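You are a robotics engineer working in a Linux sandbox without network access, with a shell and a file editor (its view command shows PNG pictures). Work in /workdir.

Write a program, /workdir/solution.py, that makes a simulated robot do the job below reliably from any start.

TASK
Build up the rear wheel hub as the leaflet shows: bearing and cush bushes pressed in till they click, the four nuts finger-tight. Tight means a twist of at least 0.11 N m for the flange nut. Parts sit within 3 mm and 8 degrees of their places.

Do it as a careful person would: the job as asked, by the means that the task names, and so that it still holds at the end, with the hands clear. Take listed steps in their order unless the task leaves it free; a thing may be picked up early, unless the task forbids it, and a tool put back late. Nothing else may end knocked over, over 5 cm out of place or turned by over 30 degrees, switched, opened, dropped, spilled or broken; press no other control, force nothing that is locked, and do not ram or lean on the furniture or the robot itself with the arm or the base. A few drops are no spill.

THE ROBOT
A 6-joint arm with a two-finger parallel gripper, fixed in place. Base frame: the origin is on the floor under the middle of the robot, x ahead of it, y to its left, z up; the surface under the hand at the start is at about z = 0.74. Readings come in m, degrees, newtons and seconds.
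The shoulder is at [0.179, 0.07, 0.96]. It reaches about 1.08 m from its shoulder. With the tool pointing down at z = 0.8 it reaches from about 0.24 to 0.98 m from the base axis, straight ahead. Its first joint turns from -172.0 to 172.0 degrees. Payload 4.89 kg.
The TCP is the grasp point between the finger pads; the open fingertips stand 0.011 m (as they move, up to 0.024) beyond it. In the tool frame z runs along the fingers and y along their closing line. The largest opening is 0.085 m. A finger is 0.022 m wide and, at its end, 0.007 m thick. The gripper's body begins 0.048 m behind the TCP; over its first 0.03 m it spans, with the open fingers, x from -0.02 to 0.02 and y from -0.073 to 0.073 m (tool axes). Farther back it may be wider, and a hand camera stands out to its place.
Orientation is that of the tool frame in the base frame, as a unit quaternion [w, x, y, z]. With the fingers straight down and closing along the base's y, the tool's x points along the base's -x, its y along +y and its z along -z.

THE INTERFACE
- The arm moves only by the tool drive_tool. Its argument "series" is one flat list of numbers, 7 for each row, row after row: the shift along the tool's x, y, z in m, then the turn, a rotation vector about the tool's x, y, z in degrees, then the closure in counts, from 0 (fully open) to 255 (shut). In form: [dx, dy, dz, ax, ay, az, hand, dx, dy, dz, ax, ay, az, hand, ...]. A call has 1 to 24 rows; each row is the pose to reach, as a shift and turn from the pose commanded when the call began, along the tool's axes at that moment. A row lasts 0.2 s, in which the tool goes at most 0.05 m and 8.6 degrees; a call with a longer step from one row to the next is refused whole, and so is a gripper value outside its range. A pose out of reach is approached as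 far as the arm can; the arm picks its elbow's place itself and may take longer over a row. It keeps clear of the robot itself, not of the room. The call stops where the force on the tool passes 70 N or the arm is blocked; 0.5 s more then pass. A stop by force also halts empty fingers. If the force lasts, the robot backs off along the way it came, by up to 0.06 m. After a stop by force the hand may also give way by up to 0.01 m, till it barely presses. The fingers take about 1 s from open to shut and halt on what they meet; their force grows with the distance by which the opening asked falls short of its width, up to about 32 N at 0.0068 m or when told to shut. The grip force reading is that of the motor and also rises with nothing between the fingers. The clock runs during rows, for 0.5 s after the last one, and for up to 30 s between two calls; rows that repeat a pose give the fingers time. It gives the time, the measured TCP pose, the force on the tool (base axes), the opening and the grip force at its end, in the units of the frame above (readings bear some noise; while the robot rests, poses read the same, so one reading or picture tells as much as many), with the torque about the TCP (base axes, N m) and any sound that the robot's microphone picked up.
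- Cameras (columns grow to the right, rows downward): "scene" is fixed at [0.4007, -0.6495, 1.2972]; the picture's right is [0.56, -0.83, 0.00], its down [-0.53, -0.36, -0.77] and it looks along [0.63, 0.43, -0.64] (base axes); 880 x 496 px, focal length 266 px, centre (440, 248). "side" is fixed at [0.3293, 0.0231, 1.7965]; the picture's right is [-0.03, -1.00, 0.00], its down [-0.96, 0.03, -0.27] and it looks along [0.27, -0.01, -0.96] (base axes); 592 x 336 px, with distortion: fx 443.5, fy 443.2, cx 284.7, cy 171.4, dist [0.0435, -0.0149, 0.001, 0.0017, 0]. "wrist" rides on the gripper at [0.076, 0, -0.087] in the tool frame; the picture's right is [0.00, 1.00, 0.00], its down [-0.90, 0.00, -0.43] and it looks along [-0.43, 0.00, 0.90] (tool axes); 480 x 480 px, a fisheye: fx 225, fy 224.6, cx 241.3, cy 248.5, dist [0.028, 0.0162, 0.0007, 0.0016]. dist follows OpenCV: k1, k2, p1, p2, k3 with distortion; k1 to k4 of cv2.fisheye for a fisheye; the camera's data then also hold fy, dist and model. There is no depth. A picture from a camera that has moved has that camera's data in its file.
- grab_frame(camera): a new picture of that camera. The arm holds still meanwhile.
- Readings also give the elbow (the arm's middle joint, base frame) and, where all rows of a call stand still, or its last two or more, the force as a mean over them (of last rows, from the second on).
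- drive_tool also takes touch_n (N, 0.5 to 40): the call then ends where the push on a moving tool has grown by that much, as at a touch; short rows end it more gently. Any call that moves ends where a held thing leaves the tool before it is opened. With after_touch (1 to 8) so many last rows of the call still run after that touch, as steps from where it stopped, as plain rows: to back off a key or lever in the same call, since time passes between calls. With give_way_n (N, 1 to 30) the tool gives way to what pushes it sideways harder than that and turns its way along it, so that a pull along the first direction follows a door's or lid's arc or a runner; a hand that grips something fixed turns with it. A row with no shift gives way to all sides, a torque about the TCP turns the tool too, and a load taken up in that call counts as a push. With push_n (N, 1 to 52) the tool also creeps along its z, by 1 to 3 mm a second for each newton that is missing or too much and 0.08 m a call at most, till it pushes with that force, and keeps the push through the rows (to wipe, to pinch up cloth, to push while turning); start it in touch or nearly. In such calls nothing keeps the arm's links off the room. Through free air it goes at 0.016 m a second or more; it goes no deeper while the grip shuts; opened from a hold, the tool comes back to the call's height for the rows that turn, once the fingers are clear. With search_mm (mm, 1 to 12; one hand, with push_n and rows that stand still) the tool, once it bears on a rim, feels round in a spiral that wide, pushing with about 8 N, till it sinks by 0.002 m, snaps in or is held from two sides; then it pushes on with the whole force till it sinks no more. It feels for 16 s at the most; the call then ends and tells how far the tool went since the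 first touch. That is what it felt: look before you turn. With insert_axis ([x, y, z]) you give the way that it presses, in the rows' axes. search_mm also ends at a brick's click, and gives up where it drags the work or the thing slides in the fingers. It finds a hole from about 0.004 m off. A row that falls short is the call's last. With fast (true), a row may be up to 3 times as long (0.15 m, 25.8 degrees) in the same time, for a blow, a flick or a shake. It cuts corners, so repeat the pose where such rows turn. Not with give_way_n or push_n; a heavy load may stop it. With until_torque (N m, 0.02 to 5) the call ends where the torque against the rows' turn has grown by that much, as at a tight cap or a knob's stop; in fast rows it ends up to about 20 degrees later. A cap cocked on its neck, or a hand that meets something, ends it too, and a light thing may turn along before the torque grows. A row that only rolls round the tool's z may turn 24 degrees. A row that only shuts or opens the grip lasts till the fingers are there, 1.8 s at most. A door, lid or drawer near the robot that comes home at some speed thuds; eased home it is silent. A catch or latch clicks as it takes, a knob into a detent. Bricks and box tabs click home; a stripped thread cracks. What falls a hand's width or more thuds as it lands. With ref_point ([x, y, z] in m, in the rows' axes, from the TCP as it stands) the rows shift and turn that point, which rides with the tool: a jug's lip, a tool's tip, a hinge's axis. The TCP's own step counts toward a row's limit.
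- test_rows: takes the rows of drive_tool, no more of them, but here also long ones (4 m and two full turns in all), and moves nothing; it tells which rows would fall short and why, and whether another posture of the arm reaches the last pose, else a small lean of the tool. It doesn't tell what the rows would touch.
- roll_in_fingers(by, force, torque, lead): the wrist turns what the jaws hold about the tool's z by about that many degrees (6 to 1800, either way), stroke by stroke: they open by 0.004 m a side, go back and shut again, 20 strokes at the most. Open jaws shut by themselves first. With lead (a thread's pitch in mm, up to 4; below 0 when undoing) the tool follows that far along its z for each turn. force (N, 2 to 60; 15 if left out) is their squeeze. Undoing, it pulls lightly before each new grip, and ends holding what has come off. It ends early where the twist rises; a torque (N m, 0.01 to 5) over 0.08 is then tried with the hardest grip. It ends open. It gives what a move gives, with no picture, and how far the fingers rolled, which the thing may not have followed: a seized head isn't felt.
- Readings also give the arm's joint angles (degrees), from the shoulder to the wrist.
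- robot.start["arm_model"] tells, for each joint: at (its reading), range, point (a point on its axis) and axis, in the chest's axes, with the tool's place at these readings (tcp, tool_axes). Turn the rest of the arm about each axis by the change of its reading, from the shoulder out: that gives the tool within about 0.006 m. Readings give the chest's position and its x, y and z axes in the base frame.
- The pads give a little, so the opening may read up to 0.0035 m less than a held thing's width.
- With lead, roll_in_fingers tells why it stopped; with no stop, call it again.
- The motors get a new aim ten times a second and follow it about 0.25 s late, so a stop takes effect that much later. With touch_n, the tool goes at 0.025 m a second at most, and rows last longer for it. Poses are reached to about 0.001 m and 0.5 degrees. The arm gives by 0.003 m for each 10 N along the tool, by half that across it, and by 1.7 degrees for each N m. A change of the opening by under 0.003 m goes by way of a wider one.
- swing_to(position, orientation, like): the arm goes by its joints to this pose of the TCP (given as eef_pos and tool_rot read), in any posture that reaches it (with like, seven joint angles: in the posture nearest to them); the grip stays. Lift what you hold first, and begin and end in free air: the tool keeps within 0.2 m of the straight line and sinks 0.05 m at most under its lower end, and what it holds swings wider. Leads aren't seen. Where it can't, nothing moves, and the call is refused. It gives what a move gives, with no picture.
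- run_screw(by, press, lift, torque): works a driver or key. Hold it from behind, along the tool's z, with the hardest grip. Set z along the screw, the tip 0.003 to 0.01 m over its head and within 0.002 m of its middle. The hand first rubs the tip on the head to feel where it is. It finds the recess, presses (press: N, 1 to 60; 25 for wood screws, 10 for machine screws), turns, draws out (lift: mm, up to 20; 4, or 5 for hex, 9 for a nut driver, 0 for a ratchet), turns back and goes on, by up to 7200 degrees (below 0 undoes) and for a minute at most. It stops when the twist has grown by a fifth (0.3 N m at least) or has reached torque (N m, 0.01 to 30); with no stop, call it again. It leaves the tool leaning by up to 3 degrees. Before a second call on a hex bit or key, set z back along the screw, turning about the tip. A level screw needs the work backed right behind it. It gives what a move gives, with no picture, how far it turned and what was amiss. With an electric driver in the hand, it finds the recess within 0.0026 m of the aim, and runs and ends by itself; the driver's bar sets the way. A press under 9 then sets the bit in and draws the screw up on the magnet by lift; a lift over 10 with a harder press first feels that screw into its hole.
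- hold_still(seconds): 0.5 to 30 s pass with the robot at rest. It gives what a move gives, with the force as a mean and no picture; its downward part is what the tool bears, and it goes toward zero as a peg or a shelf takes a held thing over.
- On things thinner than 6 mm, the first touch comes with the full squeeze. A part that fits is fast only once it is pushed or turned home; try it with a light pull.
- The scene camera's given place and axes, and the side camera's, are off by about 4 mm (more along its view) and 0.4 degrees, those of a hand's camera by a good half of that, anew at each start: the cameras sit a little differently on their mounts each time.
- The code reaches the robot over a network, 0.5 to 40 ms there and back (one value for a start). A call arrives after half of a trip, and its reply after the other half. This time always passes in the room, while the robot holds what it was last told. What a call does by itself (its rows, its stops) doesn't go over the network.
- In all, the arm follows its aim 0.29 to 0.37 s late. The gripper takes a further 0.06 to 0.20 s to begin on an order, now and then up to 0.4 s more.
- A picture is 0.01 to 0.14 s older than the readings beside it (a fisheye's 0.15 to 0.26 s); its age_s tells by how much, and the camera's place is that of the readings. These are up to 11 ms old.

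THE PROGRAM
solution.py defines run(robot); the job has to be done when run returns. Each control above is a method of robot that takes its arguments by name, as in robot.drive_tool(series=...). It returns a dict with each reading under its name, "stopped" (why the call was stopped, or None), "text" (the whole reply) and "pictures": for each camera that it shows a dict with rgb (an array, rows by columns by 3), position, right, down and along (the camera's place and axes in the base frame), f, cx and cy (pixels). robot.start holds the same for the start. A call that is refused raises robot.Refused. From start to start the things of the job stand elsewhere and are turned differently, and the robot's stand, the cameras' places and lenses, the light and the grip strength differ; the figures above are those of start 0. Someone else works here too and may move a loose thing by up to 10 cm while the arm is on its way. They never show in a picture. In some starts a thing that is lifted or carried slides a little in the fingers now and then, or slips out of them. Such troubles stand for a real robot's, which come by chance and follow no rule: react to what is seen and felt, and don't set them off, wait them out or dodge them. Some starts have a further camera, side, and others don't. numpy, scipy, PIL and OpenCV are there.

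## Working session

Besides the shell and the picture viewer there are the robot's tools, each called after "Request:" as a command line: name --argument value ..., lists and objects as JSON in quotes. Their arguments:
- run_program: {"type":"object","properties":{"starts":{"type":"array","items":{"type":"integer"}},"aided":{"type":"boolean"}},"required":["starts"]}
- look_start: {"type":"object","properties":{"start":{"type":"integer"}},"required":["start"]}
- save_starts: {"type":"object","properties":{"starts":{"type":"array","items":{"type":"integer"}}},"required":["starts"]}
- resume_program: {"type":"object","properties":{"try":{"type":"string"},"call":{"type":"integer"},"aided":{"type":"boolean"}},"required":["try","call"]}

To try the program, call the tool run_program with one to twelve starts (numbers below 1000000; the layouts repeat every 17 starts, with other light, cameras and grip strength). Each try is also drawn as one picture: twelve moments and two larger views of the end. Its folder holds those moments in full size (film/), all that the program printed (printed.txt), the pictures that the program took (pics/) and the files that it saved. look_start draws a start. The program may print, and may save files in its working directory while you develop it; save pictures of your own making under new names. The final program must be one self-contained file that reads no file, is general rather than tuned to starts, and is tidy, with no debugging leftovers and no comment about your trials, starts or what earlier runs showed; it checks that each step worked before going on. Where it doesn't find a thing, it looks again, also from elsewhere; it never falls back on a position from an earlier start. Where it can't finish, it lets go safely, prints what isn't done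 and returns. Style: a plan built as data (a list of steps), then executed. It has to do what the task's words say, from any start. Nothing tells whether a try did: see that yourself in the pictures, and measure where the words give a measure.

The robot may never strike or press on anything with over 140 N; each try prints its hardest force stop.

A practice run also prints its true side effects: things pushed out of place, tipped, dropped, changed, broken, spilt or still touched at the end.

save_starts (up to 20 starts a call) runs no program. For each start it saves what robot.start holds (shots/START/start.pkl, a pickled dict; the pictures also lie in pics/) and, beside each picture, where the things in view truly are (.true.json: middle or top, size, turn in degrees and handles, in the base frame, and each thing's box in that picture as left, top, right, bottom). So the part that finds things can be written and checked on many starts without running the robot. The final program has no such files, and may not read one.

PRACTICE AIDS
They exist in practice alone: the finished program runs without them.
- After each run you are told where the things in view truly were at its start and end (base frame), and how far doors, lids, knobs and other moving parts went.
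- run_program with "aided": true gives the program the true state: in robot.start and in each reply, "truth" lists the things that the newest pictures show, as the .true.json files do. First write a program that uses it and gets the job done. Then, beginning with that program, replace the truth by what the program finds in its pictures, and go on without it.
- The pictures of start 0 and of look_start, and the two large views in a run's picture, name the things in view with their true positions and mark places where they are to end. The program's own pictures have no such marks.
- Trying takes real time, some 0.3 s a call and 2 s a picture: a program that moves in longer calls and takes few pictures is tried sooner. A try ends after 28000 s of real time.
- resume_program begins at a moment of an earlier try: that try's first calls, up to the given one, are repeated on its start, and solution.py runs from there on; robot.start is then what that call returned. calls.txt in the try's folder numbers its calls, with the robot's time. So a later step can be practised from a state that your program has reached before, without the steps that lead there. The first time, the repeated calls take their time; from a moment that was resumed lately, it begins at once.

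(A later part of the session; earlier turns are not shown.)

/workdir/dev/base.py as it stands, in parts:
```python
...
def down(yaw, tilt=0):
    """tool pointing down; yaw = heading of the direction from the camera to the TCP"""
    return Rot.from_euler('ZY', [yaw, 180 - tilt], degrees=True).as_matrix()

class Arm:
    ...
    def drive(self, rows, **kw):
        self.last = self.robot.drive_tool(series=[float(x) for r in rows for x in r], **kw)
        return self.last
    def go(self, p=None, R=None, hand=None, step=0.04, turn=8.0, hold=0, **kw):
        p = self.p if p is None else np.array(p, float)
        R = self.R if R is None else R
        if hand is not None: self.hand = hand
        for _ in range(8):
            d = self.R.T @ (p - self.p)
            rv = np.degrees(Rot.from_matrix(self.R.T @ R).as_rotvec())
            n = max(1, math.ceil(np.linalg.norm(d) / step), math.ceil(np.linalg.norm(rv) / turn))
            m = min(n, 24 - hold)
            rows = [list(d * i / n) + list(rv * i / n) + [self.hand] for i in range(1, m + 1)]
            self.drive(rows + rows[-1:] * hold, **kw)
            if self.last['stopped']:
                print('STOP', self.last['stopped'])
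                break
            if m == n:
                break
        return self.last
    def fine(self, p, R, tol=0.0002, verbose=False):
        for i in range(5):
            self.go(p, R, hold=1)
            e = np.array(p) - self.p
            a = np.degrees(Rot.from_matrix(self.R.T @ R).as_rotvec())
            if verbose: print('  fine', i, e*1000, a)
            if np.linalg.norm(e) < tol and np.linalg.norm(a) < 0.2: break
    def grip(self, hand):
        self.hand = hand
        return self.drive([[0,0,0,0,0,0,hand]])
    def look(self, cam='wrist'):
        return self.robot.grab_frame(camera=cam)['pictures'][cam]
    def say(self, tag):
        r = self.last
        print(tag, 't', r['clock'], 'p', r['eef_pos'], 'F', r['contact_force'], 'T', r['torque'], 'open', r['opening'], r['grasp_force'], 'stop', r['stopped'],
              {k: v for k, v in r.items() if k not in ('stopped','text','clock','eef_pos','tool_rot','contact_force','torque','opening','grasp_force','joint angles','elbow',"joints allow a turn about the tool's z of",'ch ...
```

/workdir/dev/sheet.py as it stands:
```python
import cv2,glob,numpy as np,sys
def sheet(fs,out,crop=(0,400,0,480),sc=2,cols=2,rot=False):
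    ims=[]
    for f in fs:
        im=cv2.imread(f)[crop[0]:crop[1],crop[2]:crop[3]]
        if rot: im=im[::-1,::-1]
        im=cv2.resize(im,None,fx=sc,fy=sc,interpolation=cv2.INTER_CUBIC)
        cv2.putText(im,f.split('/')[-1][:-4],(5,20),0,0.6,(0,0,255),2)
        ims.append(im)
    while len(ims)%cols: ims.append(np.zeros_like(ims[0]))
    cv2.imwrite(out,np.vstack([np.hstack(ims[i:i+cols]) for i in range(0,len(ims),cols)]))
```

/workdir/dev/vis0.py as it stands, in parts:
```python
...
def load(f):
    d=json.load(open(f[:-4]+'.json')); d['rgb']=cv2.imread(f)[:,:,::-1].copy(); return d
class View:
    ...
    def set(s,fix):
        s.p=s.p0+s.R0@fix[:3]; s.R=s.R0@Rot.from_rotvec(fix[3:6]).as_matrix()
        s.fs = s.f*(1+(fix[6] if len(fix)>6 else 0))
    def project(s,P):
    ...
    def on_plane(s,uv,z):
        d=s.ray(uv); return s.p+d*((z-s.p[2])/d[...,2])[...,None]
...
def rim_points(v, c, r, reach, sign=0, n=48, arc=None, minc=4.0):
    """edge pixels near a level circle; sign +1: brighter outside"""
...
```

View /workdir/v/a.png

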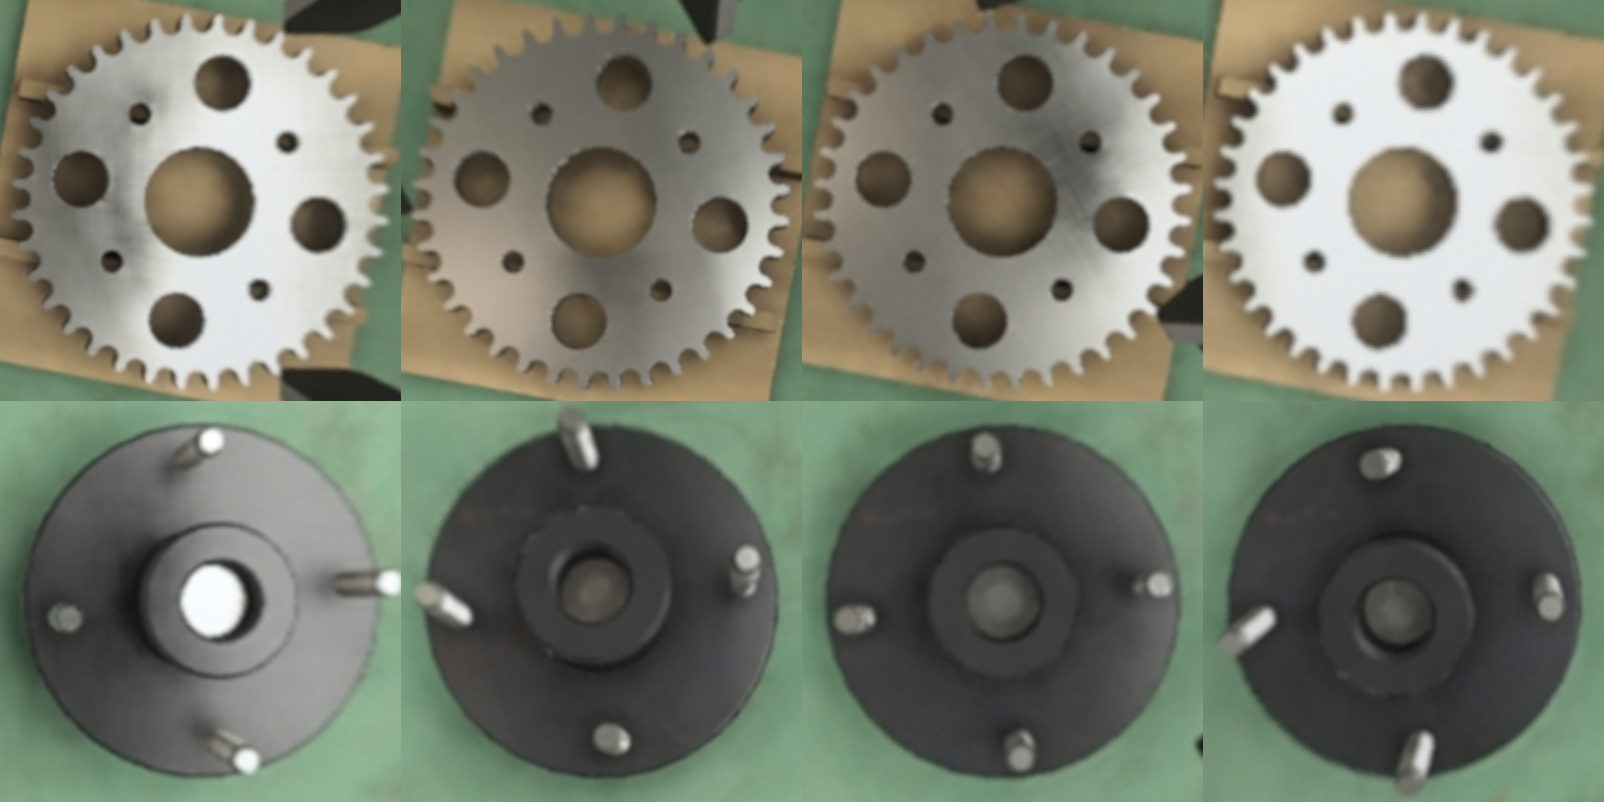

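```bash
cd /workdir; cat > dev/m2.py <<'E'
import sys; sys.path.insert(0,'dev')
from vis0 import *
fs=sorted(glob.glob('runs/005_start0/pics/*wrist.png'))[1:]
fs4=sorted(glob.glob('runs/004_start0/pics/*wrist.png'))[1:]
V=[View(load(f)) for f in fs]; V4=[View(load(f)) for f in fs4]
names='hx hy hz hyaw rb rp Rp Ro sx sy sz syaw sc sb sB ss sS cx cy cz cR bz br'.split()
x0=[0.660,0.030,0.8277,0,0.0185,0.011,0.0366,0.0543, 0.6527,0.2795,0.76,np.radians(-11),0.022,0.011,0.048,0.0043,0.042, 0.508,-0.167,0.7645,0.0535,0.774,0.0215]
N=len(names)
def circ(x,o):
    d=dict(zip(names,x)); C=[]
    def ring(cx,cy,z,R,yaw,r):
        for k in range(4): C.append((np.array([cx+R*np.cos(yaw+k*np.pi/2),cy+R*np.sin(yaw+k*np.pi/2),z]),r,0))
    if o==0:
        C.append((np.array([d['hx'],d['hy'],d['hz']]),d['rb'],1)); ring(d['hx'],d['hy'],d['hz'],d['Rp'],d['hyaw'],d['rp']); C.append((np.array([d['hx'],d['hy'],d['hz']]),d['Ro'],0))
    if o==1:
        C.append((np.array([d['sx'],d['sy'],d['sz']]),d['sc'],0)); ring(d['sx'],d['sy'],d['sz'],d['sB'],d['syaw'],d['sb']); ring(d['sx'],d['sy'],d['sz'],d['sS'],d['syaw']+np.pi/4,d['ss'])
    if o==2:
        C.append((np.array([d['cx'],d['cy'],d['cz']]),d['cR'],0)); C.append((np.array([d['cx'],d['cy'],d['bz']]),d['br'],0))
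    return C
sets=[(v,0) for v in V[:8]+V4[4:7]]+[(v,1) for v in V[8:16]+V4[7:10]]+[(v,2) for v in V[16:24]+V4[10:13]]
for free_f in (0,1):
    x=np.r_[x0,np.load('dev/fix0.npy'),0]
    for reach in (0.002,0.0012,0.001):
        obs=[]
        for v,o in sets:
            v.set(x[N:])
            for j,(c,r,sg) in enumerate(circ(x,o)):
                uv,g=rim_points(v,c,r,reach,sg,minc=4,n=max(16,int(r*2000)))
                if o==2 and j==0:
                    P=v.on_plane(uv,c[2]); uv=uv[((P-c)@(v.p-c)<0)]
                obs.append((v,o,j,uv))
        def res(x):
            C=[circ(x,o) for o in range(3)]; out=[]
            for v,o in sets: v.set(x[N:])
            for v,o,j,uv in obs:
                c,r,_=C[o][j]
                P=v.on_plane(uv,c[2]); e=P-c; dd=np.linalg.norm(e,axis=1)
                q=v.project(c+e*(r/dd)[:,None]); out.append(np.linalg.norm(q-uv,axis=1)*np.sign(dd-r))
            out.append([x[-1]*(1 if free_f else 1e5)])
            return np.concatenate(out)
        s=least_squares(res,x,loss='soft_l1',f_scale=0.15,x_scale=0.001,max_nfev=15); x=s.x
    print({n:round(a*(57.3 if 'yaw' in n else 1000),2) for n,a in zip(names,x.tolist())},x[N:N+3]*1000,np.degrees(x[N+3:N+6]),x[-1],np.median(abs(s.fun)))
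    if not free_f: np.save('dev/fix0b.npy',x[N:N+6])
E
time python3 dev/m2.py
```

```text
{'hx': 659.87, 'hy': 29.79, 'hz': 827.93, 'hyaw': 0.14, 'rb': 18.64, 'rp': 11.08, 'Rp': 36.96, 'Ro': 54.8, 'sx': 652.99, 'sy': 279.42, 'sz': 760.02, 'syaw': -10.55, 'sc': 22.21, 'sb': 11.19, 'sB': 48.9, 'ss': 4.24, 'sS': 42.95, 'cx': 508.31, 'cy': -167.06, 'cz': 765.06, 'cR': 53.59, 'bz': 775.32, 'br': 21.31} [ 0.2169 -0.7343  2.4618] [-0.169   0.3146  0.0761] 3.020052976990697e-08 0.2530508155795731
{'hx': 659.98, 'hy': 29.79, 'hz': 827.75, 'hyaw': 0.14, 'rb': 18.55, 'rp': 11.03, 'Rp': 36.79, 'Ro': 54.52, 'sx': 652.99, 'sy': 279.42, 'sz': 759.9, 'syaw': -10.54, 'sc': 22.09, 'sb': 11.12, 'sB': 48.63, 'ss': 4.22, 'sS': 42.71, 'cx': 508.3, 'cy': -167.05, 'cz': 764.98, 'cR': 53.25, 'bz': 775.21, 'br': 21.22} [ 0.1845 -0.8124  1.4353] [-0.1825  0.3209  0.0756] 0.011924687984550441 0.2498742281937647
real	0m42.271s
user	0m45.365s
sys	0m0.328s
```

```bash
cd /workdir; cat >> dev/base.py <<'E'

def tip(w):
    return 0.02425 - 0.057 + math.sqrt(0.057**2 - (w/2 - 0.006)**2)
def counts(w):
    return float(np.clip(255 * (1 - w / 0.085), 0, 255))
HUB = np.array([0.660, 0.030, 0.828])
def travel(a, p, R, z=0.91):
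    if a.p[2] < z - 0.002: a.go([a.p[0], a.p[1], z])
    a.go([p[0], p[1], z], R)
    a.go(p, R)
def pick(a, xy, ztip, w, yaw):
    R = down(yaw)
    a.hand = counts(w + 0.016)
    travel(a, [xy[0], xy[1], ztip + tip(w) + 0.03], R)
    a.fine([xy[0], xy[1], ztip + tip(w)], R, tol=0.0006)
    a.say('at grasp')
    a.grip(255); a.say('gripped')
    a.go([xy[0], xy[1], 0.91]); a.last = a.robot.hold_still(seconds=0.5); a.say('lifted')
    a.look()
def still(a, n=3, **kw):
    return a.drive([[0,0,0,0,0,0,a.hand]]*n, **kw)
E
cat dev/base.py > solution.py; cat >> solution.py <<'E'

def run(robot):
    a = Arm(robot)
    R = down(0)
    # tube
    pick(a, [0.573, 0.119], 0.785 - 0.014, 0.018, -45)
    travel(a, HUB + [0, 0, 0.031 + 0.003 + tip(0.018)], R, 0.92)
    p = HUB + [0, 0, 0.031 - 0.009 + tip(0.018)]
    a.fine(p, R, tol=0.0005); a.say('above'); a.look()
    a.go(HUB + [0, 0, 0.001 + tip(0.018)], R, step=0.002, touch_n=4); a.say('down')
    if a.last['stopped']:
        still(a, push_n=8, search_mm=3); a.say('search'); print(a.last['text'])
    a.look()
    a.grip(counts(0.03)); a.say('released')
    a.go(HUB + [0, 0, 0.06]); a.look()
    a.grip(255)
    a.go(HUB + [0, 0, 0.026]); a.go(HUB + [0, 0, 0.0], R, step=0.002, touch_n=4); a.say('touch tube')
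    a.go(HUB + [0, 0, 0.06])
    # bearing
    pick(a, [0.532, -0.003], 0.752 - 0.007, 0.037, 0)
    travel(a, HUB + [0, 0, 0.005 + 0.003 + tip(0.037)], R)
    a.fine(HUB + [0, 0, 0.005 + 0.003 + tip(0.037)], R, tol=0.0005); a.say('above'); a.look()
    a.go(HUB + [0, 0, 0.0005 + tip(0.037)], R, step=0.001, touch_n=4); a.say('down')
    still(a, push_n=10, search_mm=3); a.say('search'); print(a.last['text'])
    a.look()
    a.grip(counts(0.05)); a.say('released')
    a.go(HUB + [0, 0, 0.06]); a.look()
    a.grip(255)
    a.go(HUB + [0, 0, 0.036]); a.go(HUB + [0, 0, 0.01], R, step=0.002, touch_n=4); a.say('touch bearing')
    for f in (10, 20, 30, 40, 50):
        still(a, 8, push_n=f); a.say('push %d' % f)
    print(a.last['text'])
    a.go(HUB + [0, 0, 0.04]); a.go(HUB + [0, 0, 0.01], R, step=0.002, touch_n=4); a.say('touch bearing')
    a.go(HUB + [0, 0, 0.06]); a.look()
    # bush
    pick(a, [0.639, -0.094], 0.764 - 0.012, 0.022, 0)
    H = HUB + [0.037, 0, 0]
    travel(a, H + [0, 0, 0.012 + 0.003 + tip(0.022)], R)
    a.fine(H + [0, 0, 0.012 + 0.003 + tip(0.022)], R, tol=0.0005); a.say('above'); a.look()
    a.go(H + [0, 0, 0.0005 + tip(0.022)], R, step=0.001, touch_n=4); a.say('down')
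    still(a, push_n=10, search_mm=3); a.say('search'); print(a.last['text'])
    a.look()
    a.grip(counts(0.035)); a.say('released')
    a.go(H + [0, 0, 0.06]); a.look()
    a.grip(255)
    a.go(H + [0, 0, 0.05]); a.go(H + [0, 0, 0.01], R, step=0.002, touch_n=4); a.say('touch bush')
    for f in (10, 20, 30, 40, 50):
        still(a, 8, push_n=f); a.say('push %d' % f)
    a.go(H + [0, 0, 0.04]); a.go(H + [0, 0, 0.01], R, step=0.002, touch_n=4); a.say('touch bush')
    a.go(H + [0, 0, 0.06]); a.look()
E
```

```text
(no output)
```

Request:
run_program --starts '[0]'

```text
start 0: the program ran to its end; ended at 154 s after 105 calls; force stops 0; side effects: none; picture: runs/007_start0/film.png
truly, at the start (base frame, m): distance tube middle [0.573, 0.119, 0.762], turned 179.0 degrees; sprocket carrier middle [0.508, -0.167, 0.761], turned 142.0 degrees; bright drive sprocket middle [0.653, 0.28, 0.757], turned -101.0 degrees; axle collar middle [0.8, 0.02, 0.75], turned -29.0 degrees; wheel bearing middle [0.532, -0.003, 0.746], turned 23.0 degrees; cush bush middle [0.632, -0.287, 0.752], turned 141.0 degrees; cush bush middle [0.639, -0.094, 0.752], turned -60.0 degrees; cush bush middle [0.538, -0.29, 0.752], turned 73.0 degrees; cush bush middle [0.687, -0.324, 0.752], turned 177.0 degrees; flange nut middle [0.796, 0.222, 0.746], turned 138.0 degrees; flange nut middle [0.824, 0.332, 0.746], turned 76.0 degrees; flange nut middle [0.854, 0.273, 0.746], turned -118.0 degrees; flange nut middle [0.719, -0.157, 0.746], turned -147.0 degrees; red-ringed bright gear middle [0.56, -0.495, 0.748], turned -90.0 degrees; blue-ringed bright gear middle [0.65, -0.415, 0.748], turned -90.0 degrees
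truly, at the end (base frame, m): distance tube middle [0.66, 0.03, 0.793], turned -132.0 degrees; sprocket carrier middle [0.508, -0.167, 0.761], turned 142.0 degrees; bright drive sprocket middle [0.653, 0.28, 0.757], turned -101.0 degrees; axle collar middle [0.8, 0.02, 0.75], turned -29.0 degrees; wheel bearing middle [0.66, 0.03, 0.822], turned 24.0 degrees; cush bush middle [0.632, -0.287, 0.752], turned 141.0 degrees; cush bush middle [0.562, -0.116, 0.752], turned -60.0 degrees; cush bush middle [0.538, -0.29, 0.752], turned 73.0 degrees; cush bush middle [0.687, -0.324, 0.752], turned 177.0 degrees; flange nut middle [0.796, 0.222, 0.746], turned 138.0 degrees; flange nut middle [0.824, 0.332, 0.746], turned 76.0 degrees; flange nut middle [0.854, 0.273, 0.746], turned -118.0 degrees; flange nut middle [0.719, -0.157, 0.746], turned -147.0 degrees; hub leaflet middle [0.941, 0.03, 0.873], turned -90.0 degrees; sprocket board middle [0.653, 0.28, 0.747], turned -101.0 degrees
9, 0.8518]
tool_rot: [-0.001, -0.01, 1.0, -0.002]
contact_force: [-2.5, -3.5, 9.1]
mean force: [-0.13, -0.18, 7.98]
torque: [-0.09, 0.02, -0.04]
opening: 0.0
grasp_force: 25.9
joint angles: [-9.4, 29.7, 0.0, 97.2, 126.8, 90.2, -10.5]
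elbow: [0.2663, -0.0282, 1.3259]
joints allow a turn about the tool's z of: [180.0, -160.0]
the tool went since the first touch: [-0.0001, -0.0022, 0.0]
chest position: [-0.0002, -0.0, 0.96]
chest axes: [[1.0, 0.0, 0.0003], [0.0, 1.0, 0.0001], [-0.0003, -0.0001, 1.0]]
released t 132.7 p [0.6972, 0.0289, 0.8519] F [0.4, -0.1, 0.0] T [0.0, 0.03, -0.01] open 0.0348 0.0 stop None {'mean force': [-0.19, -0.04, 0.42]}
STOP stopped in row 16: the force on the tool changed by as much as was asked; the commanded pose now lies on the row's line, as far along as the tool got
touch bush t 139.7 p [0.696, 0.0286, 0.8519] F [0.0, -0.9, 0.3] T [0.02, 0.02, -0.02] open 0.0 26.3 stop stopped in row 16: the force on the tool changed by as much as was asked; the commanded pose now lies on the row's line, as far along as the tool got {'stopped in row 16': "the force on the tool changed by as much as was asked; the commanded pose now lies on the row's line, as far along as the tool got"}
push 10 t 142.0 p [0.6959, 0.0286, 0.8519] F [-1.6, 0.4, 8.4] T [0.0, 0.15, -0.02] open 0.0 25.7 stop None {'mean force': [-1.77, 0.66, 9.31]}
push 20 t 144.3 p [0.696, 0.0286, 0.8518] F [-4.2, 0.8, 20.0] T [0.0, 0.31, -0.01] open 0.0 25.9 stop None {'mean force': [-4.27, 1.0, 18.31]}
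push 30 t 146.6 p [0.696, 0.0286, 0.8518] F [-6.8, 2.1, 28.6] T [0.05, 0.44, -0.03] open 0.0 25.5 stop None {'mean force': [-6.46, 1.5, 28.72]}
push 40 t 148.9 p [0.6961, 0.0286, 0.8518] F [-8.7, 1.4, 40.3] T [0.01, 0.61, -0.08] open 0.0 25.6 stop None {'mean force': [-8.32, 1.9, 38.66]}
push 50 t 151.2 p [0.696, 0.0285, 0.8518] F [-8.7, 2.7, 50.3] T [0.07, 0.73, -0.01] open 0.0 25.8 stop None {'mean force': [-9.59, 2.76, 48.88]}
STOP stopped in row 3: the force on the tool changed by as much as was asked; the commanded pose now lies on the row's line, as far along as the tool got
touch bush t 153.3 p [0.6961, 0.0286, 0.8519] F [-0.1, -0.4, 0.3] T [0.01, 0.0, -0.02] open 0.0 25.5 stop stopped in row 3: the force on the tool changed by as much as was asked; the commanded pose now lies on the row's line, as far along as the tool got {'stopped in row 3': "the force on the tool changed by as much as was asked; the commanded pose now lies on the row's line, as far along as the tool got"}
```

```bash
cd /workdir; grep -vE '^(clock|eef_pos|tool_rot|contact_f|torque|opening|grasp_f|joint|elbow|chest|STOP)' runs/007_start0/printed.txt | sed 's/stopped in row \([0-9]*\): the force on the tool changed by.*got {.*}/TOUCH\1/' | cut -c1-330
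```

```text
at grasp t 9.8 p [0.5721, 0.1194, 0.7959] F [0.5, 0.5, -0.9] T [0.01, 0.01, -0.02] open 0.0346 0.0 stop None {}
gripped t 11.1 p [0.5721, 0.1195, 0.796] F [-0.3, 0.1, 0.7] T [0.03, -0.01, 0.02] open 0.0174 32.2 stop None {'mean force': [-0.09, 0.0, -0.11]}
lifted t 13.4 p [0.5705, 0.1198, 0.9099] F [0.5, -0.8, -0.5] T [0.01, -0.01, -0.01] open 0.0174 31.8 stop None {'mean force': [0.11, 0.05, -0.4]}
above t 22.7 p [0.6593, 0.0306, 0.8746] F [0.0, -0.8, -0.7] T [0.02, -0.04, 0.0] open 0.0174 31.9 stop None {}
down t 25.6 p [0.6591, 0.0303, 0.853] F [-0.2, 0.8, -0.7] T [-0.01, 0.02, 0.01] open 0.0174 31.8 stop None {}
released t 26.9 p [0.6591, 0.0303, 0.853] F [-1.0, -0.1, 0.5] T [0.0, 0.01, 0.0] open 0.0306 0.0 stop None {'mean force': [-0.03, -0.04, 0.03]}
touch tube t 32.8 p [0.6586, 0.029, 0.8399] F [0.5, 0.0, 0.1] T [-0.01, 0.04, -0.03] open 0.0 26.0 stop TOUCH11
at grasp t 43.8 p [0.5312, -0.0033, 0.7676] F [0.9, -1.0, 0.4] T [0.03, 0.01, 0.02] open 0.0532 0.0 stop None {}
gripped t 45.1 p [0.5312, -0.0032, 0.7677] F [-0.8, -0.8, 0.6] T [0.01, 0.01, 0.0] open 0.0367 32.0 stop None {'mean force': [-0.08, 0.36, 0.04]}
lifted t 47.6 p [0.5328, -0.0012, 0.9108] F [0.7, 0.4, -1.2] T [-0.01, 0.0, 0.01] open 0.0367 32.4 stop None {'mean force': [-0.15, 0.29, -0.68]}
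above t 55.8 p [0.6604, 0.0306, 0.8595] F [-0.2, 0.4, -0.7] T [0.03, -0.01, -0.01] open 0.0367 31.7 stop None {}
down t 57.6 p [0.6607, 0.0308, 0.8557] F [-0.2, -0.3, 0.4] T [0.03, 0.04, 0.03] open 0.0367 32.0 stop TOUCH6
search t 65.7 p [0.6598, 0.0294, 0.8512] F [-0.1, 1.1, 0.9] T [0.01, -0.01, 0.01] open 0.0367 31.6 stop stopped in row 3: it sank and bears again, or is held from two sides; the commanded pose is now the measured one {'mean force': [-0.72, 0.0, 7.21], 'the tool went since the first touch': [-0.0012, -0.0013, -0.0045], 'stopped i
mean force: [-0.72, 0.0, 7.21]
the tool went since the first touch: [-0.0012, -0.0013, -0.0045]
stopped in row 3: it sank and bears again, or is held from two sides; the commanded pose is now the measured one
released t 67.0 p [0.6598, 0.0294, 0.8512] F [0.0, -0.2, -0.6] T [0.0, -0.01, 0.03] open 0.0509 0.1 stop None {'mean force': [-0.22, 0.22, 0.08]}
touch bearing t 72.9 p [0.661, 0.031, 0.8527] F [-0.3, 0.5, 0.0] T [0.02, 0.01, -0.04] open 0.0 22.7 stop TOUCH9
push 10 t 75.2 p [0.6608, 0.031, 0.852] F [-3.1, 0.5, 8.7] T [0.03, 0.0, 0.02] open 0.0 21.9 stop None {'mean force': [-1.92, -0.12, 9.4]}
push 20 t 77.5 p [0.6608, 0.0311, 0.8519] F [-4.2, -1.8, 20.8] T [-0.03, 0.03, -0.01] open 0.0 21.7 stop None {'mean force': [-3.5, -0.32, 18.86]}
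push 30 t 79.8 p [0.6607, 0.0311, 0.8519] F [-6.2, 1.0, 29.2] T [0.07, 0.19, -0.02] open 0.0 22.4 stop None {'mean force': [-5.98, 0.32, 28.8]}
push 40 t 82.1 p [0.6607, 0.0311, 0.8519] F [-9.4, 1.6, 39.0] T [0.08, 0.31, -0.03] open 0.0 21.6 stop None {'mean force': [-8.9, 1.36, 38.49]}
push 50 t 84.4 p [0.6607, 0.0311, 0.8519] F [-11.1, 2.0, 50.5] T [0.06, 0.44, -0.08] open 0.0 21.9 stop None {'mean force': [-11.23, 1.99, 48.87]}
mean force: [-11.23, 1.99, 48.87]
touch bearing t 86.5 p [0.6606, 0.0311, 0.852] F [-0.2, 0.3, 1.5] T [0.0, -0.01, 0.02] open 0.0 23.1 stop TOUCH4
at grasp t 97.5 p [0.6395, -0.0939, 0.7765] F [0.1, 0.3, 0.6] T [-0.02, 0.01, 0.01] open 0.0379 0.0 stop None {}
gripped t 99.0 p [0.6394, -0.095, 0.7763] F [-0.1, 0.5, -0.5] T [0.0, 0.0, 0.03] open 0.0 25.9 stop None {'mean force': [-0.03, -0.02, -0.09]}
lifted t 101.6 p [0.6394, -0.0936, 0.9105] F [-0.3, 0.5, -0.4] T [0.01, 0.0, -0.03] open 0.0 25.6 stop None {'mean force': [-0.21, -0.01, -0.07]}
above t 109.7 p [0.6967, 0.03, 0.8666] F [-0.8, -0.4, 0.5] T [0.01, -0.02, 0.0] open 0.0 25.7 stop None {}
down t 113.4 p [0.6971, 0.0311, 0.8529] F [0.4, 0.6, 0.3] T [0.02, 0.02, 0.0] open 0.0 25.5 stop None {}
search t 130.7 p [0.6972, 0.0289, 0.8518] F [-2.5, -3.5, 9.1] T [-0.09, 0.02, -0.04] open 0.0 25.9 stop None {'mean force': [-0.13, -0.18, 7.98], 'the tool went since the first touch': [-0.0001, -0.0022, 0.0]}
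mean force: [-0.13, -0.18, 7.98]
the tool went since the first touch: [-0.0001, -0.0022, 0.0]
released t 132.7 p [0.6972, 0.0289, 0.8519] F [0.4, -0.1, 0.0] T [0.0, 0.03, -0.01] open 0.0348 0.0 stop None {'mean force': [-0.19, -0.04, 0.42]}
touch bush t 139.7 p [0.696, 0.0286, 0.8519] F [0.0, -0.9, 0.3] T [0.02, 0.02, -0.02] open 0.0 26.3 stop TOUCH16
push 10 t 142.0 p [0.6959, 0.0286, 0.8519] F [-1.6, 0.4, 8.4] T [0.0, 0.15, -0.02] open 0.0 25.7 stop None {'mean force': [-1.77, 0.66, 9.31]}
push 20 t 144.3 p [0.696, 0.0286, 0.8518] F [-4.2, 0.8, 20.0] T [0.0, 0.31, -0.01] open 0.0 25.9 stop None {'mean force': [-4.27, 1.0, 18.31]}
push 30 t 146.6 p [0.696, 0.0286, 0.8518] F [-6.8, 2.1, 28.6] T [0.05, 0.44, -0.03] open 0.0 25.5 stop None {'mean force': [-6.46, 1.5, 28.72]}
push 40 t 148.9 p [0.6961, 0.0286, 0.8518] F [-8.7, 1.4, 40.3] T [0.01, 0.61, -0.08] open 0.0 25.6 stop None {'mean force': [-8.32, 1.9, 38.66]}
push 50 t 151.2 p [0.696, 0.0285, 0.8518] F [-8.7, 2.7, 50.3] T [0.07, 0.73, -0.01] open 0.0 25.8 stop None {'mean force': [-9.59, 2.76, 48.88]}
touch bush t 153.3 p [0.6961, 0.0286, 0.8519] F [-0.1, -0.4, 0.3] T [0.01, 0.0, -0.02] open 0.0 25.5 stop TOUCH3
```

```bash
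cd /workdir; grep -n -i -E 'click|sound|heard|thud' runs/007_start0/printed.txt | cut -c1-400; grep -n '^search' runs/007_start0/printed.txt | head -1 | cut -c200-900; sed -n 28,60p runs/007_start0/calls.txt | tr '\n' ';'; python3 - <<'E'
import sys; sys.path.insert(0,'dev')
from sheet import *
fs=sorted(glob.glob('runs/007_start0/pics/*wrist.png'))[1:]
sheet(fs[:9],'v/b.png',(170,380,135,345),2.5,3)
E
```

```text
33:touch bearing t 72.9 p [0.661, 0.031, 0.8527] F [-0.3, 0.5, 0.0] T [0.02, 0.01, -0.04] open 0.0 22.7 stop stopped in row 9: the force on the tool changed by as much as was asked; the commanded pose now lies on the row's line, as far along as the tool got {'heard': 'snap', 'stopped in row 9': "the force on the tool changed by as much as was asked; the commanded pose now lies on the row's line, a
now the measured one {'mean force': [-0.72, 0.0, 7.21], 'the tool went since the first touch': [-0.0012, -0.0013, -0.0045], 'stopped in row 3': 'it sank and bears again, or is held from two sides; the commanded pose is now the measured one'}
28 32.8 s drive_tool;29 33.9 s drive_tool;30 35.5 s drive_tool;31 37.0 s drive_tool;32 38.3 s drive_tool;33 39.4 s drive_tool;34 40.5 s drive_tool;35 41.6 s drive_tool;36 42.7 s drive_tool;37 43.8 s drive_tool;38 45.1 s drive_tool;39 46.6 s drive_tool;40 47.6 s hold_still;41 47.6 s grab_frame;42 49.1 s drive_tool;43 50.2 s drive_tool;44 51.3 s drive_tool;45 52.4 s drive_tool;46 53.5 s drive_tool;47 54.6 s drive_tool;48 55.8 s drive_tool;49 55.8 s grab_frame;50 57.6 s drive_tool;51 65.7 s drive_tool;52 65.7 s grab_frame;53 67.0 s drive_tool;54 67.9 s drive_tool;55 67.9 s grab_frame;56 69.7 s drive_tool;57 70.5 s drive_tool;58 72.9 s drive_tool;59 75.2 s drive_tool;60 77.5 s drive_tool;
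```

View /workdir/v/b.png

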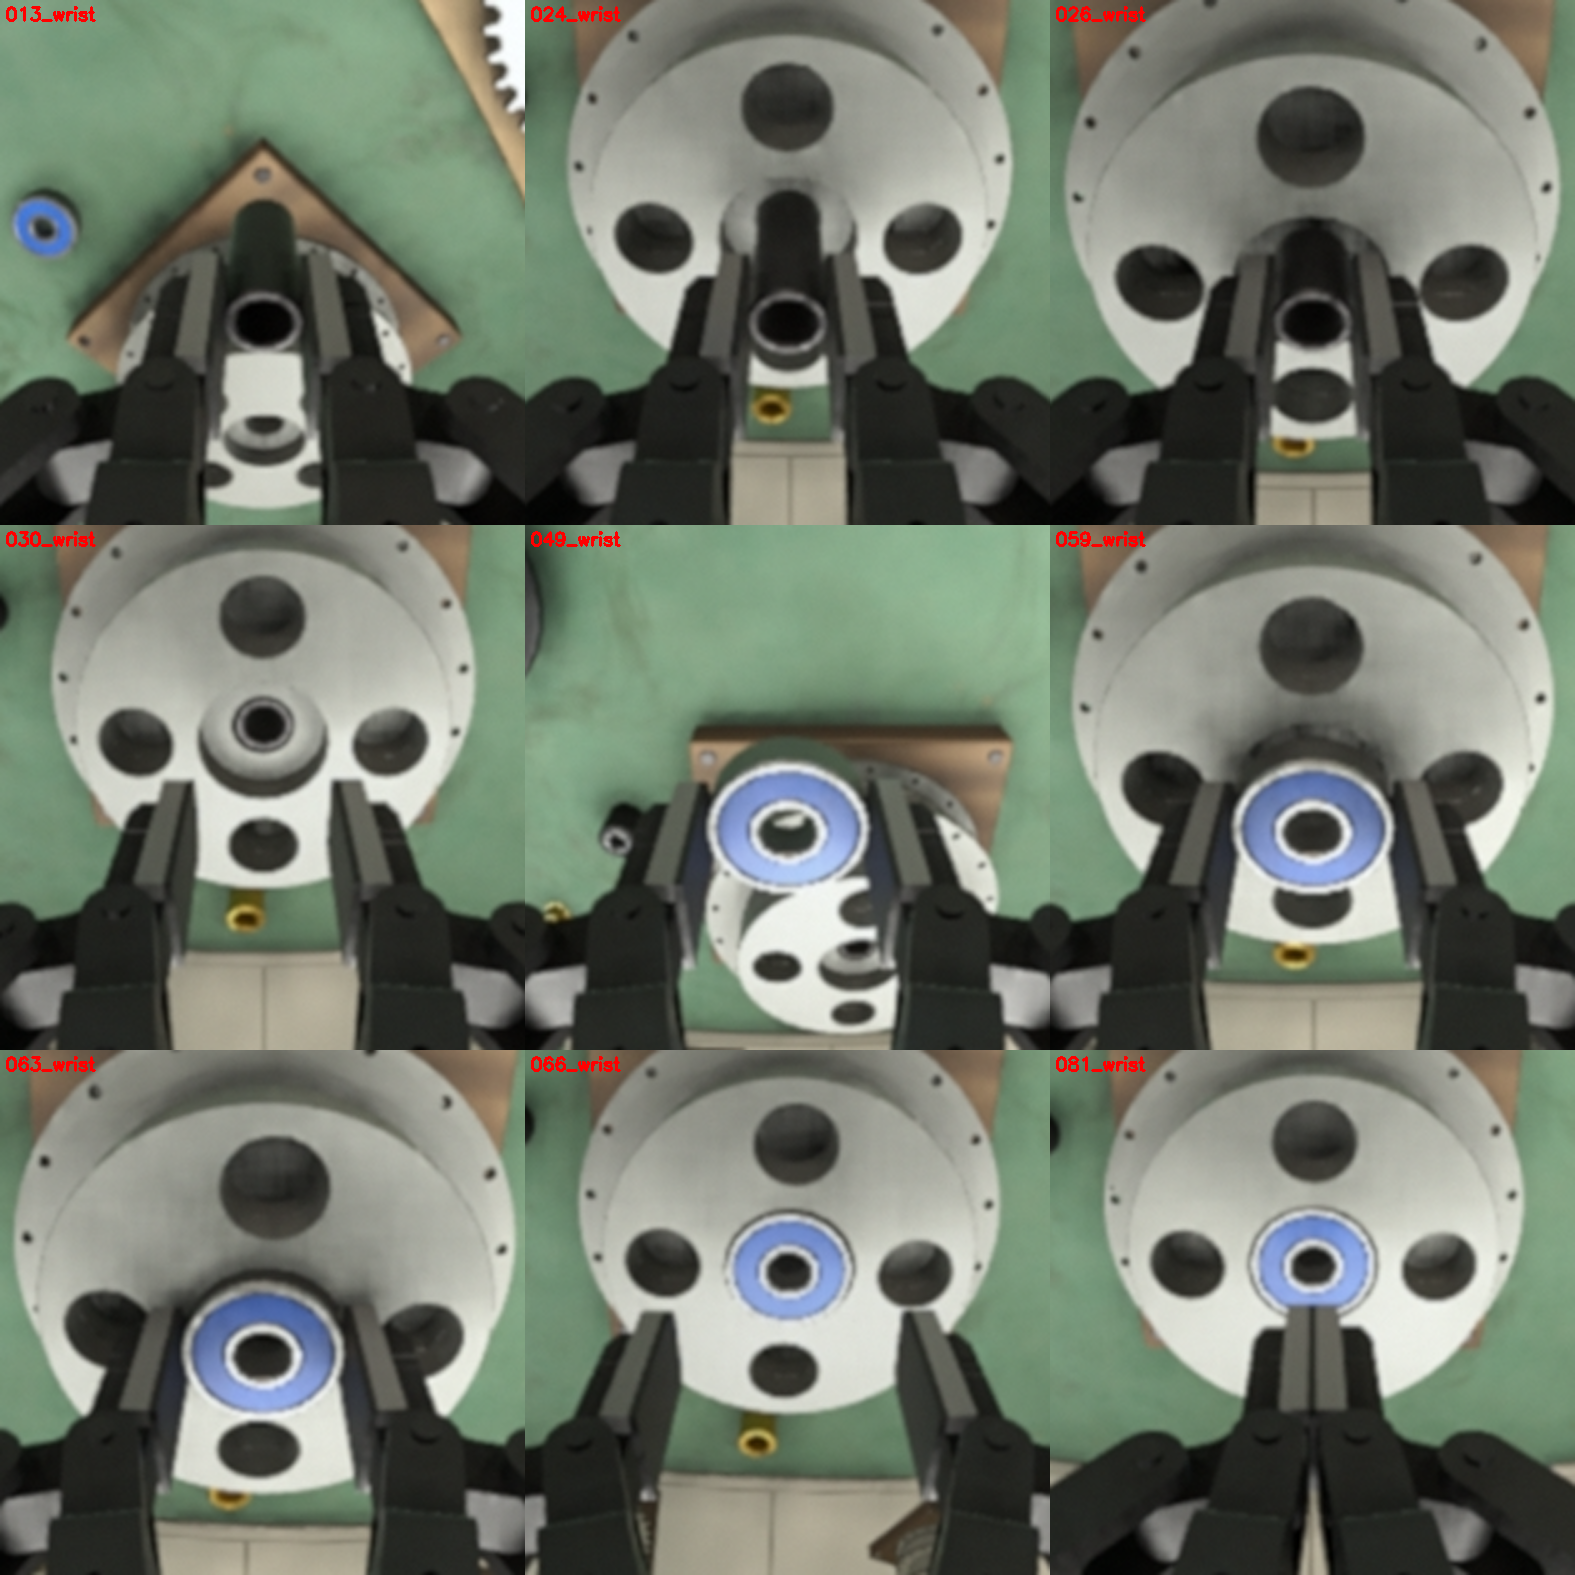

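```bash
cd /workdir; sed -n 60,68p runs/007_start0/calls.txt | tr '\n' ';'; python3 - <<'E'
s=open('dev/base.py').read()
i=s.index("    def say(self, tag):"); j=s.index("\ndef tip(w)")
s=s[:i]+'''    def say(self, tag):
        r = self.last
        ex = {k: v for k, v in r.items() if not k.startswith('stopped') and k not in ('text','clock','eef_pos','tool_rot','contact_force','torque','opening','grasp_force','joint angles','elbow',"joints allow a turn about the tool's z of",'chest position','chest axes','truth','pictures','arm_model')}
        print(tag, 't', r['clock'], r['eef_pos'], 'F', r['contact_force'], 'Tz', r['torque'][2], 'op', r['opening'], (r['stopped'] or '')[:70], ex or '')
'''+s[j:]
s=s.replace("                print('STOP', self.last['stopped'])\n","")
s=s.replace("        return self.last\n    def go(","        if self.last.get('heard'): print('   HEARD', self.last['heard'])\n        return self.last\n    def go(")
s+='''
def true(a, name, xy):
    T = [t for t in a.robot.grab_frame(camera='wrist')['truth'] if t['name'] == name]
    return min(T, key=lambda t: math.dist(t['centre'][:2], xy))
def pick_true(a, name, xy, ztip, w, yaw):
    for _ in range(2):
        travel(a, [xy[0], xy[1], 0.83], down(yaw))
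        xy = true(a, name, xy)['centre'][:2]
    R = down(yaw)
    a.grip(counts(w + 0.016))
    a.fine([xy[0], xy[1], ztip + tip(w)], R, tol=0.0007)
    a.say('at grasp')
    a.grip(255); a.say('gripped')
    a.go([xy[0], xy[1], 0.91]); a.last = a.robot.hold_still(seconds=0.5); a.say('lifted')
'''
open('dev/base.py','w').write(s)
E
cat dev/base.py > solution.py; cat >> solution.py <<'E'

def run(robot):
    a = Arm(robot, 255)
    R = down(0)
    for xy, off in (([0.639, -0.094], [0.037, 0, 0]), ([0.632, -0.287], [-0.037, 0, 0]), ([0.538, -0.29], [0, 0.037, 0]), ([0.687, -0.324], [0, -0.037, 0])):
        pick_true(a, 'cush bush', xy, 0.764 - 0.012, 0.022, 0)
        H = HUB + off
        travel(a, H + [0, 0, 0.012 + 0.003 + tip(0.022)], R)
        a.fine(H + [0, 0, 0.012 + 0.003 + tip(0.022)], R, tol=0.0005); a.say('above'); a.look()
        a.go(H + [0, 0, 0.0015 + tip(0.022)], R, step=0.001, touch_n=4); a.say('down')
        if a.last['stopped']:
            still(a, push_n=10, search_mm=3); a.say('search')
        a.grip(counts(0.035)); a.say('released')
        a.go(H + [0, 0, 0.06]); a.look()
        a.grip(255)
        a.go(H + [0, 0, 0.05]); a.go(H + [0, 0, 0.01], R, step=0.002, touch_n=2); a.say('touch bush')
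        for f in (5, 10, 20, 30):
            still(a, 5, push_n=f); a.say('push %d' % f)
        a.go(H + [0, 0, 0.06])
    a.look()
    # carrier: studs at 97 deg
    t = true(a, 'sprocket carrier', [0.5, -0.16])
    pick_true(a, 'sprocket carrier', t['centre'][:2], 0.766, 0.043, t['yaw'] - 180)
    a.look()
    travel(a, HUB + [0, 0, 0.026 + 0.003 + tip(0.043)], R)
    a.fine(HUB + [0, 0, 0.026 + 0.003 + tip(0.043)], R, tol=0.0005); a.say('above'); a.look(); a.look('scene')
    a.go(HUB + [0, 0, 0.005 + tip(0.043)], R, step=0.001, touch_n=4); a.say('down')
    still(a, push_n=15, search_mm=3); a.say('search')
    a.look()
    a.grip(counts(0.056)); a.say('released')
    a.go(HUB + [0, 0, 0.08]); a.look()
E
```

```text
60 77.5 s drive_tool;61 79.8 s drive_tool;62 82.1 s drive_tool;63 84.4 s drive_tool;64 85.3 s drive_tool;65 86.5 s drive_tool;66 87.5 s drive_tool;67 87.5 s grab_frame;68 89.1 s drive_tool;
```

Request:
resume_program --try "runs/007_start0" --call 67 --aided true

```text
start 0: the program ran to its end; ended at 329 s after 176 calls; force stops 0; side effects: none; picture: runs/008_start0/film.png
truly, at the start (base frame, m): distance tube middle [0.573, 0.119, 0.762], turned 179.0 degrees; sprocket carrier middle [0.508, -0.167, 0.761], turned 142.0 degrees; bright drive sprocket middle [0.653, 0.28, 0.757], turned -101.0 degrees; axle collar middle [0.8, 0.02, 0.75], turned -29.0 degrees; wheel bearing middle [0.532, -0.003, 0.746], turned 23.0 degrees; cush bush middle [0.632, -0.287, 0.752], turned 141.0 degrees; cush bush middle [0.639, -0.094, 0.752], turned -60.0 degrees; cush bush middle [0.538, -0.29, 0.752], turned 73.0 degrees; cush bush middle [0.687, -0.324, 0.752], turned 177.0 degrees; flange nut middle [0.796, 0.222,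 0.746], turned 138.0 degrees; flange nut middle [0.824, 0.332, 0.746], turned 76.0 degrees; flange nut middle [0.854, 0.273, 0.746], turned -118.0 degrees; flange nut middle [0.719, -0.157, 0.746], turned -147.0 degrees; red-ringed bright gear middle [0.56, -0.495, 0.748], turned -90.0 degrees; blue-ringed bright gear middle [0.65, -0.415, 0.748], turned -90.0 degrees
truly, at the end (base frame, m): distance tube middle [0.66, 0.03, 0.793], turned -132.0 degrees; sprocket carrier middle [0.66, 0.03, 0.833], turned 179.0 degrees; bright drive sprocket middle [0.653, 0.28, 0.757], turned -101.0 degrees; axle collar middle [0.8, 0.02, 0.75], turned -29.0 degrees; wheel bearing middle [0.66, 0.03, 0.822], turned 23.0 degrees; cush bush middle [0.623, 0.03, 0.818], turned 144.0 degrees; cush bush middle [0.697, 0.03, 0.818], turned -60.0 degrees; cush bush middle [0.66, 0.067, 0.818], turned 73.0 degrees; cush bush middle [0.66, -0.007, 0.818], turned 179.0 degrees; flange nut middle [0.796, 0.222, 0.746], turned 138.0 degrees; flange nut middle [0.824, 0.332, 0.746], turned 76.0 degrees; flange nut middle [0.854, 0.273, 0.746], turned -118.0 degrees; flange nut middle [0.719, -0.157, 0.746], turned -147.0 degrees; hub leaflet middle [0.941, 0.03, 0.873], turned -90.0 degrees; sprocket board middle [0.653, 0.28, 0.747], turned -101.0 degrees

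at grasp t 253.1 [0.6869, -0.3243, 0.7757] F [0.3, -0.3, 0.2] Tz -0.03 op 0.0382  
gripped t 254.6 [0.6869, -0.3244, 0.7758] F [0.7, -0.1, 0.3] Tz -0.02 op 0.022  {'mean force': [-0.06, 0.18, 0.1]}
lifted t 257.2 [0.6867, -0.3235, 0.9075] F [-0.2, 0.4, -0.6] Tz -0.01 op 0.022  {'mean force': [-0.26, -0.13, -0.24]}
above t 267.0 [0.6589, -0.0064, 0.8668] F [-0.6, 0.1, -0.4] Tz -0.02 op 0.022  
down t 269.3 [0.6601, -0.0072, 0.8623] F [-0.5, 0.3, -0.1] Tz -0.02 op 0.022 stopped in row 9: the force on the tool changed by as much as was aske 
search t 271.9 [0.6598, -0.0074, 0.8524] F [-0.3, -0.1, 1.3] Tz -0.01 op 0.022 stopped in row 3: it sank and bears again, or is held from two sides;  {'mean force': [-1.43, 0.16, 5.57], 'the tool went since the first touch': [-0.0001, -0.0001, -0.0102]}
released t 273.2 [0.6598, -0.0074, 0.8524] F [-1.1, 0.2, 0.1] Tz 0.0 op 0.0348  {'mean force': [-0.06, -0.26, 0.13]}
   HEARD snap
touch bush t 279.8 [0.6602, -0.0083, 0.8545] F [-0.3, -0.3, -0.1] Tz 0.01 op 0.0 stopped in row 14: the force on the tool changed by as much as was ask {'heard': 'snap'}
push 5 t 281.5 [0.6603, -0.0083, 0.8539] F [-0.5, 0.1, 4.3] Tz 0.03 op 0.0  {'mean force': [-0.96, -0.01, 4.61]}
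push 10 t 283.2 [0.6603, -0.0083, 0.8539] F [-2.7, 0.1, 9.0] Tz 0.02 op 0.0  {'mean force': [-2.33, 0.42, 8.73]}
push 20 t 284.9 [0.6603, -0.0083, 0.8538] F [-5.4, 0.6, 18.1] Tz 0.0 op 0.0  {'mean force': [-4.16, 0.84, 17.79]}
push 30 t 286.6 [0.6603, -0.0083, 0.8538] F [-6.5, 1.1, 31.2] Tz 0.01 op 0.0  {'mean force': [-6.64, 1.78, 28.22]}
at grasp t 300.5 [0.5036, -0.1688, 0.7876] F [1.3, 1.0, 0.4] Tz 0.02 op 0.0591  
gripped t 302.7 [0.5035, -0.1686, 0.788] F [0.0, 0.4, 1.1] Tz 0.02 op 0.0441  {'mean force': [-0.09, 0.24, 0.11]}
lifted t 305.2 [0.5037, -0.169, 0.9076] F [-1.5, 0.2, -3.3] Tz -0.02 op 0.0441  {'mean force': [-0.24, -0.14, -3.49]}
above t 314.7 [0.6607, 0.0295, 0.8785] F [-0.4, 0.6, -3.3] Tz 0.0 op 0.0441  
down t 319.6 [0.6595, 0.0301, 0.8599] F [1.3, 0.0, -2.1] Tz 0.03 op 0.0441 stopped in row 22: the force on the tool changed by as much as was ask 
   HEARD pop, pop
search t 326.9 [0.6594, 0.0295, 0.8601] F [0.3, 0.5, -2.5] Tz 0.03 op 0.0441 stopped in row 3: it sank and bears again, or is held from two sides;  {'mean force': [-0.3, 0.53, 4.53], 'the tool went since the first touch': [-0.0003, -0.0005, 0.0002], 'heard': 'pop, pop'}
released t 328.3 [0.6595, 0.0295, 0.8602] F [0.3, -0.1, -0.3] Tz 0.0 op 0.0561  {'mean force': [-0.08, 0.07, -0.72]}
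```

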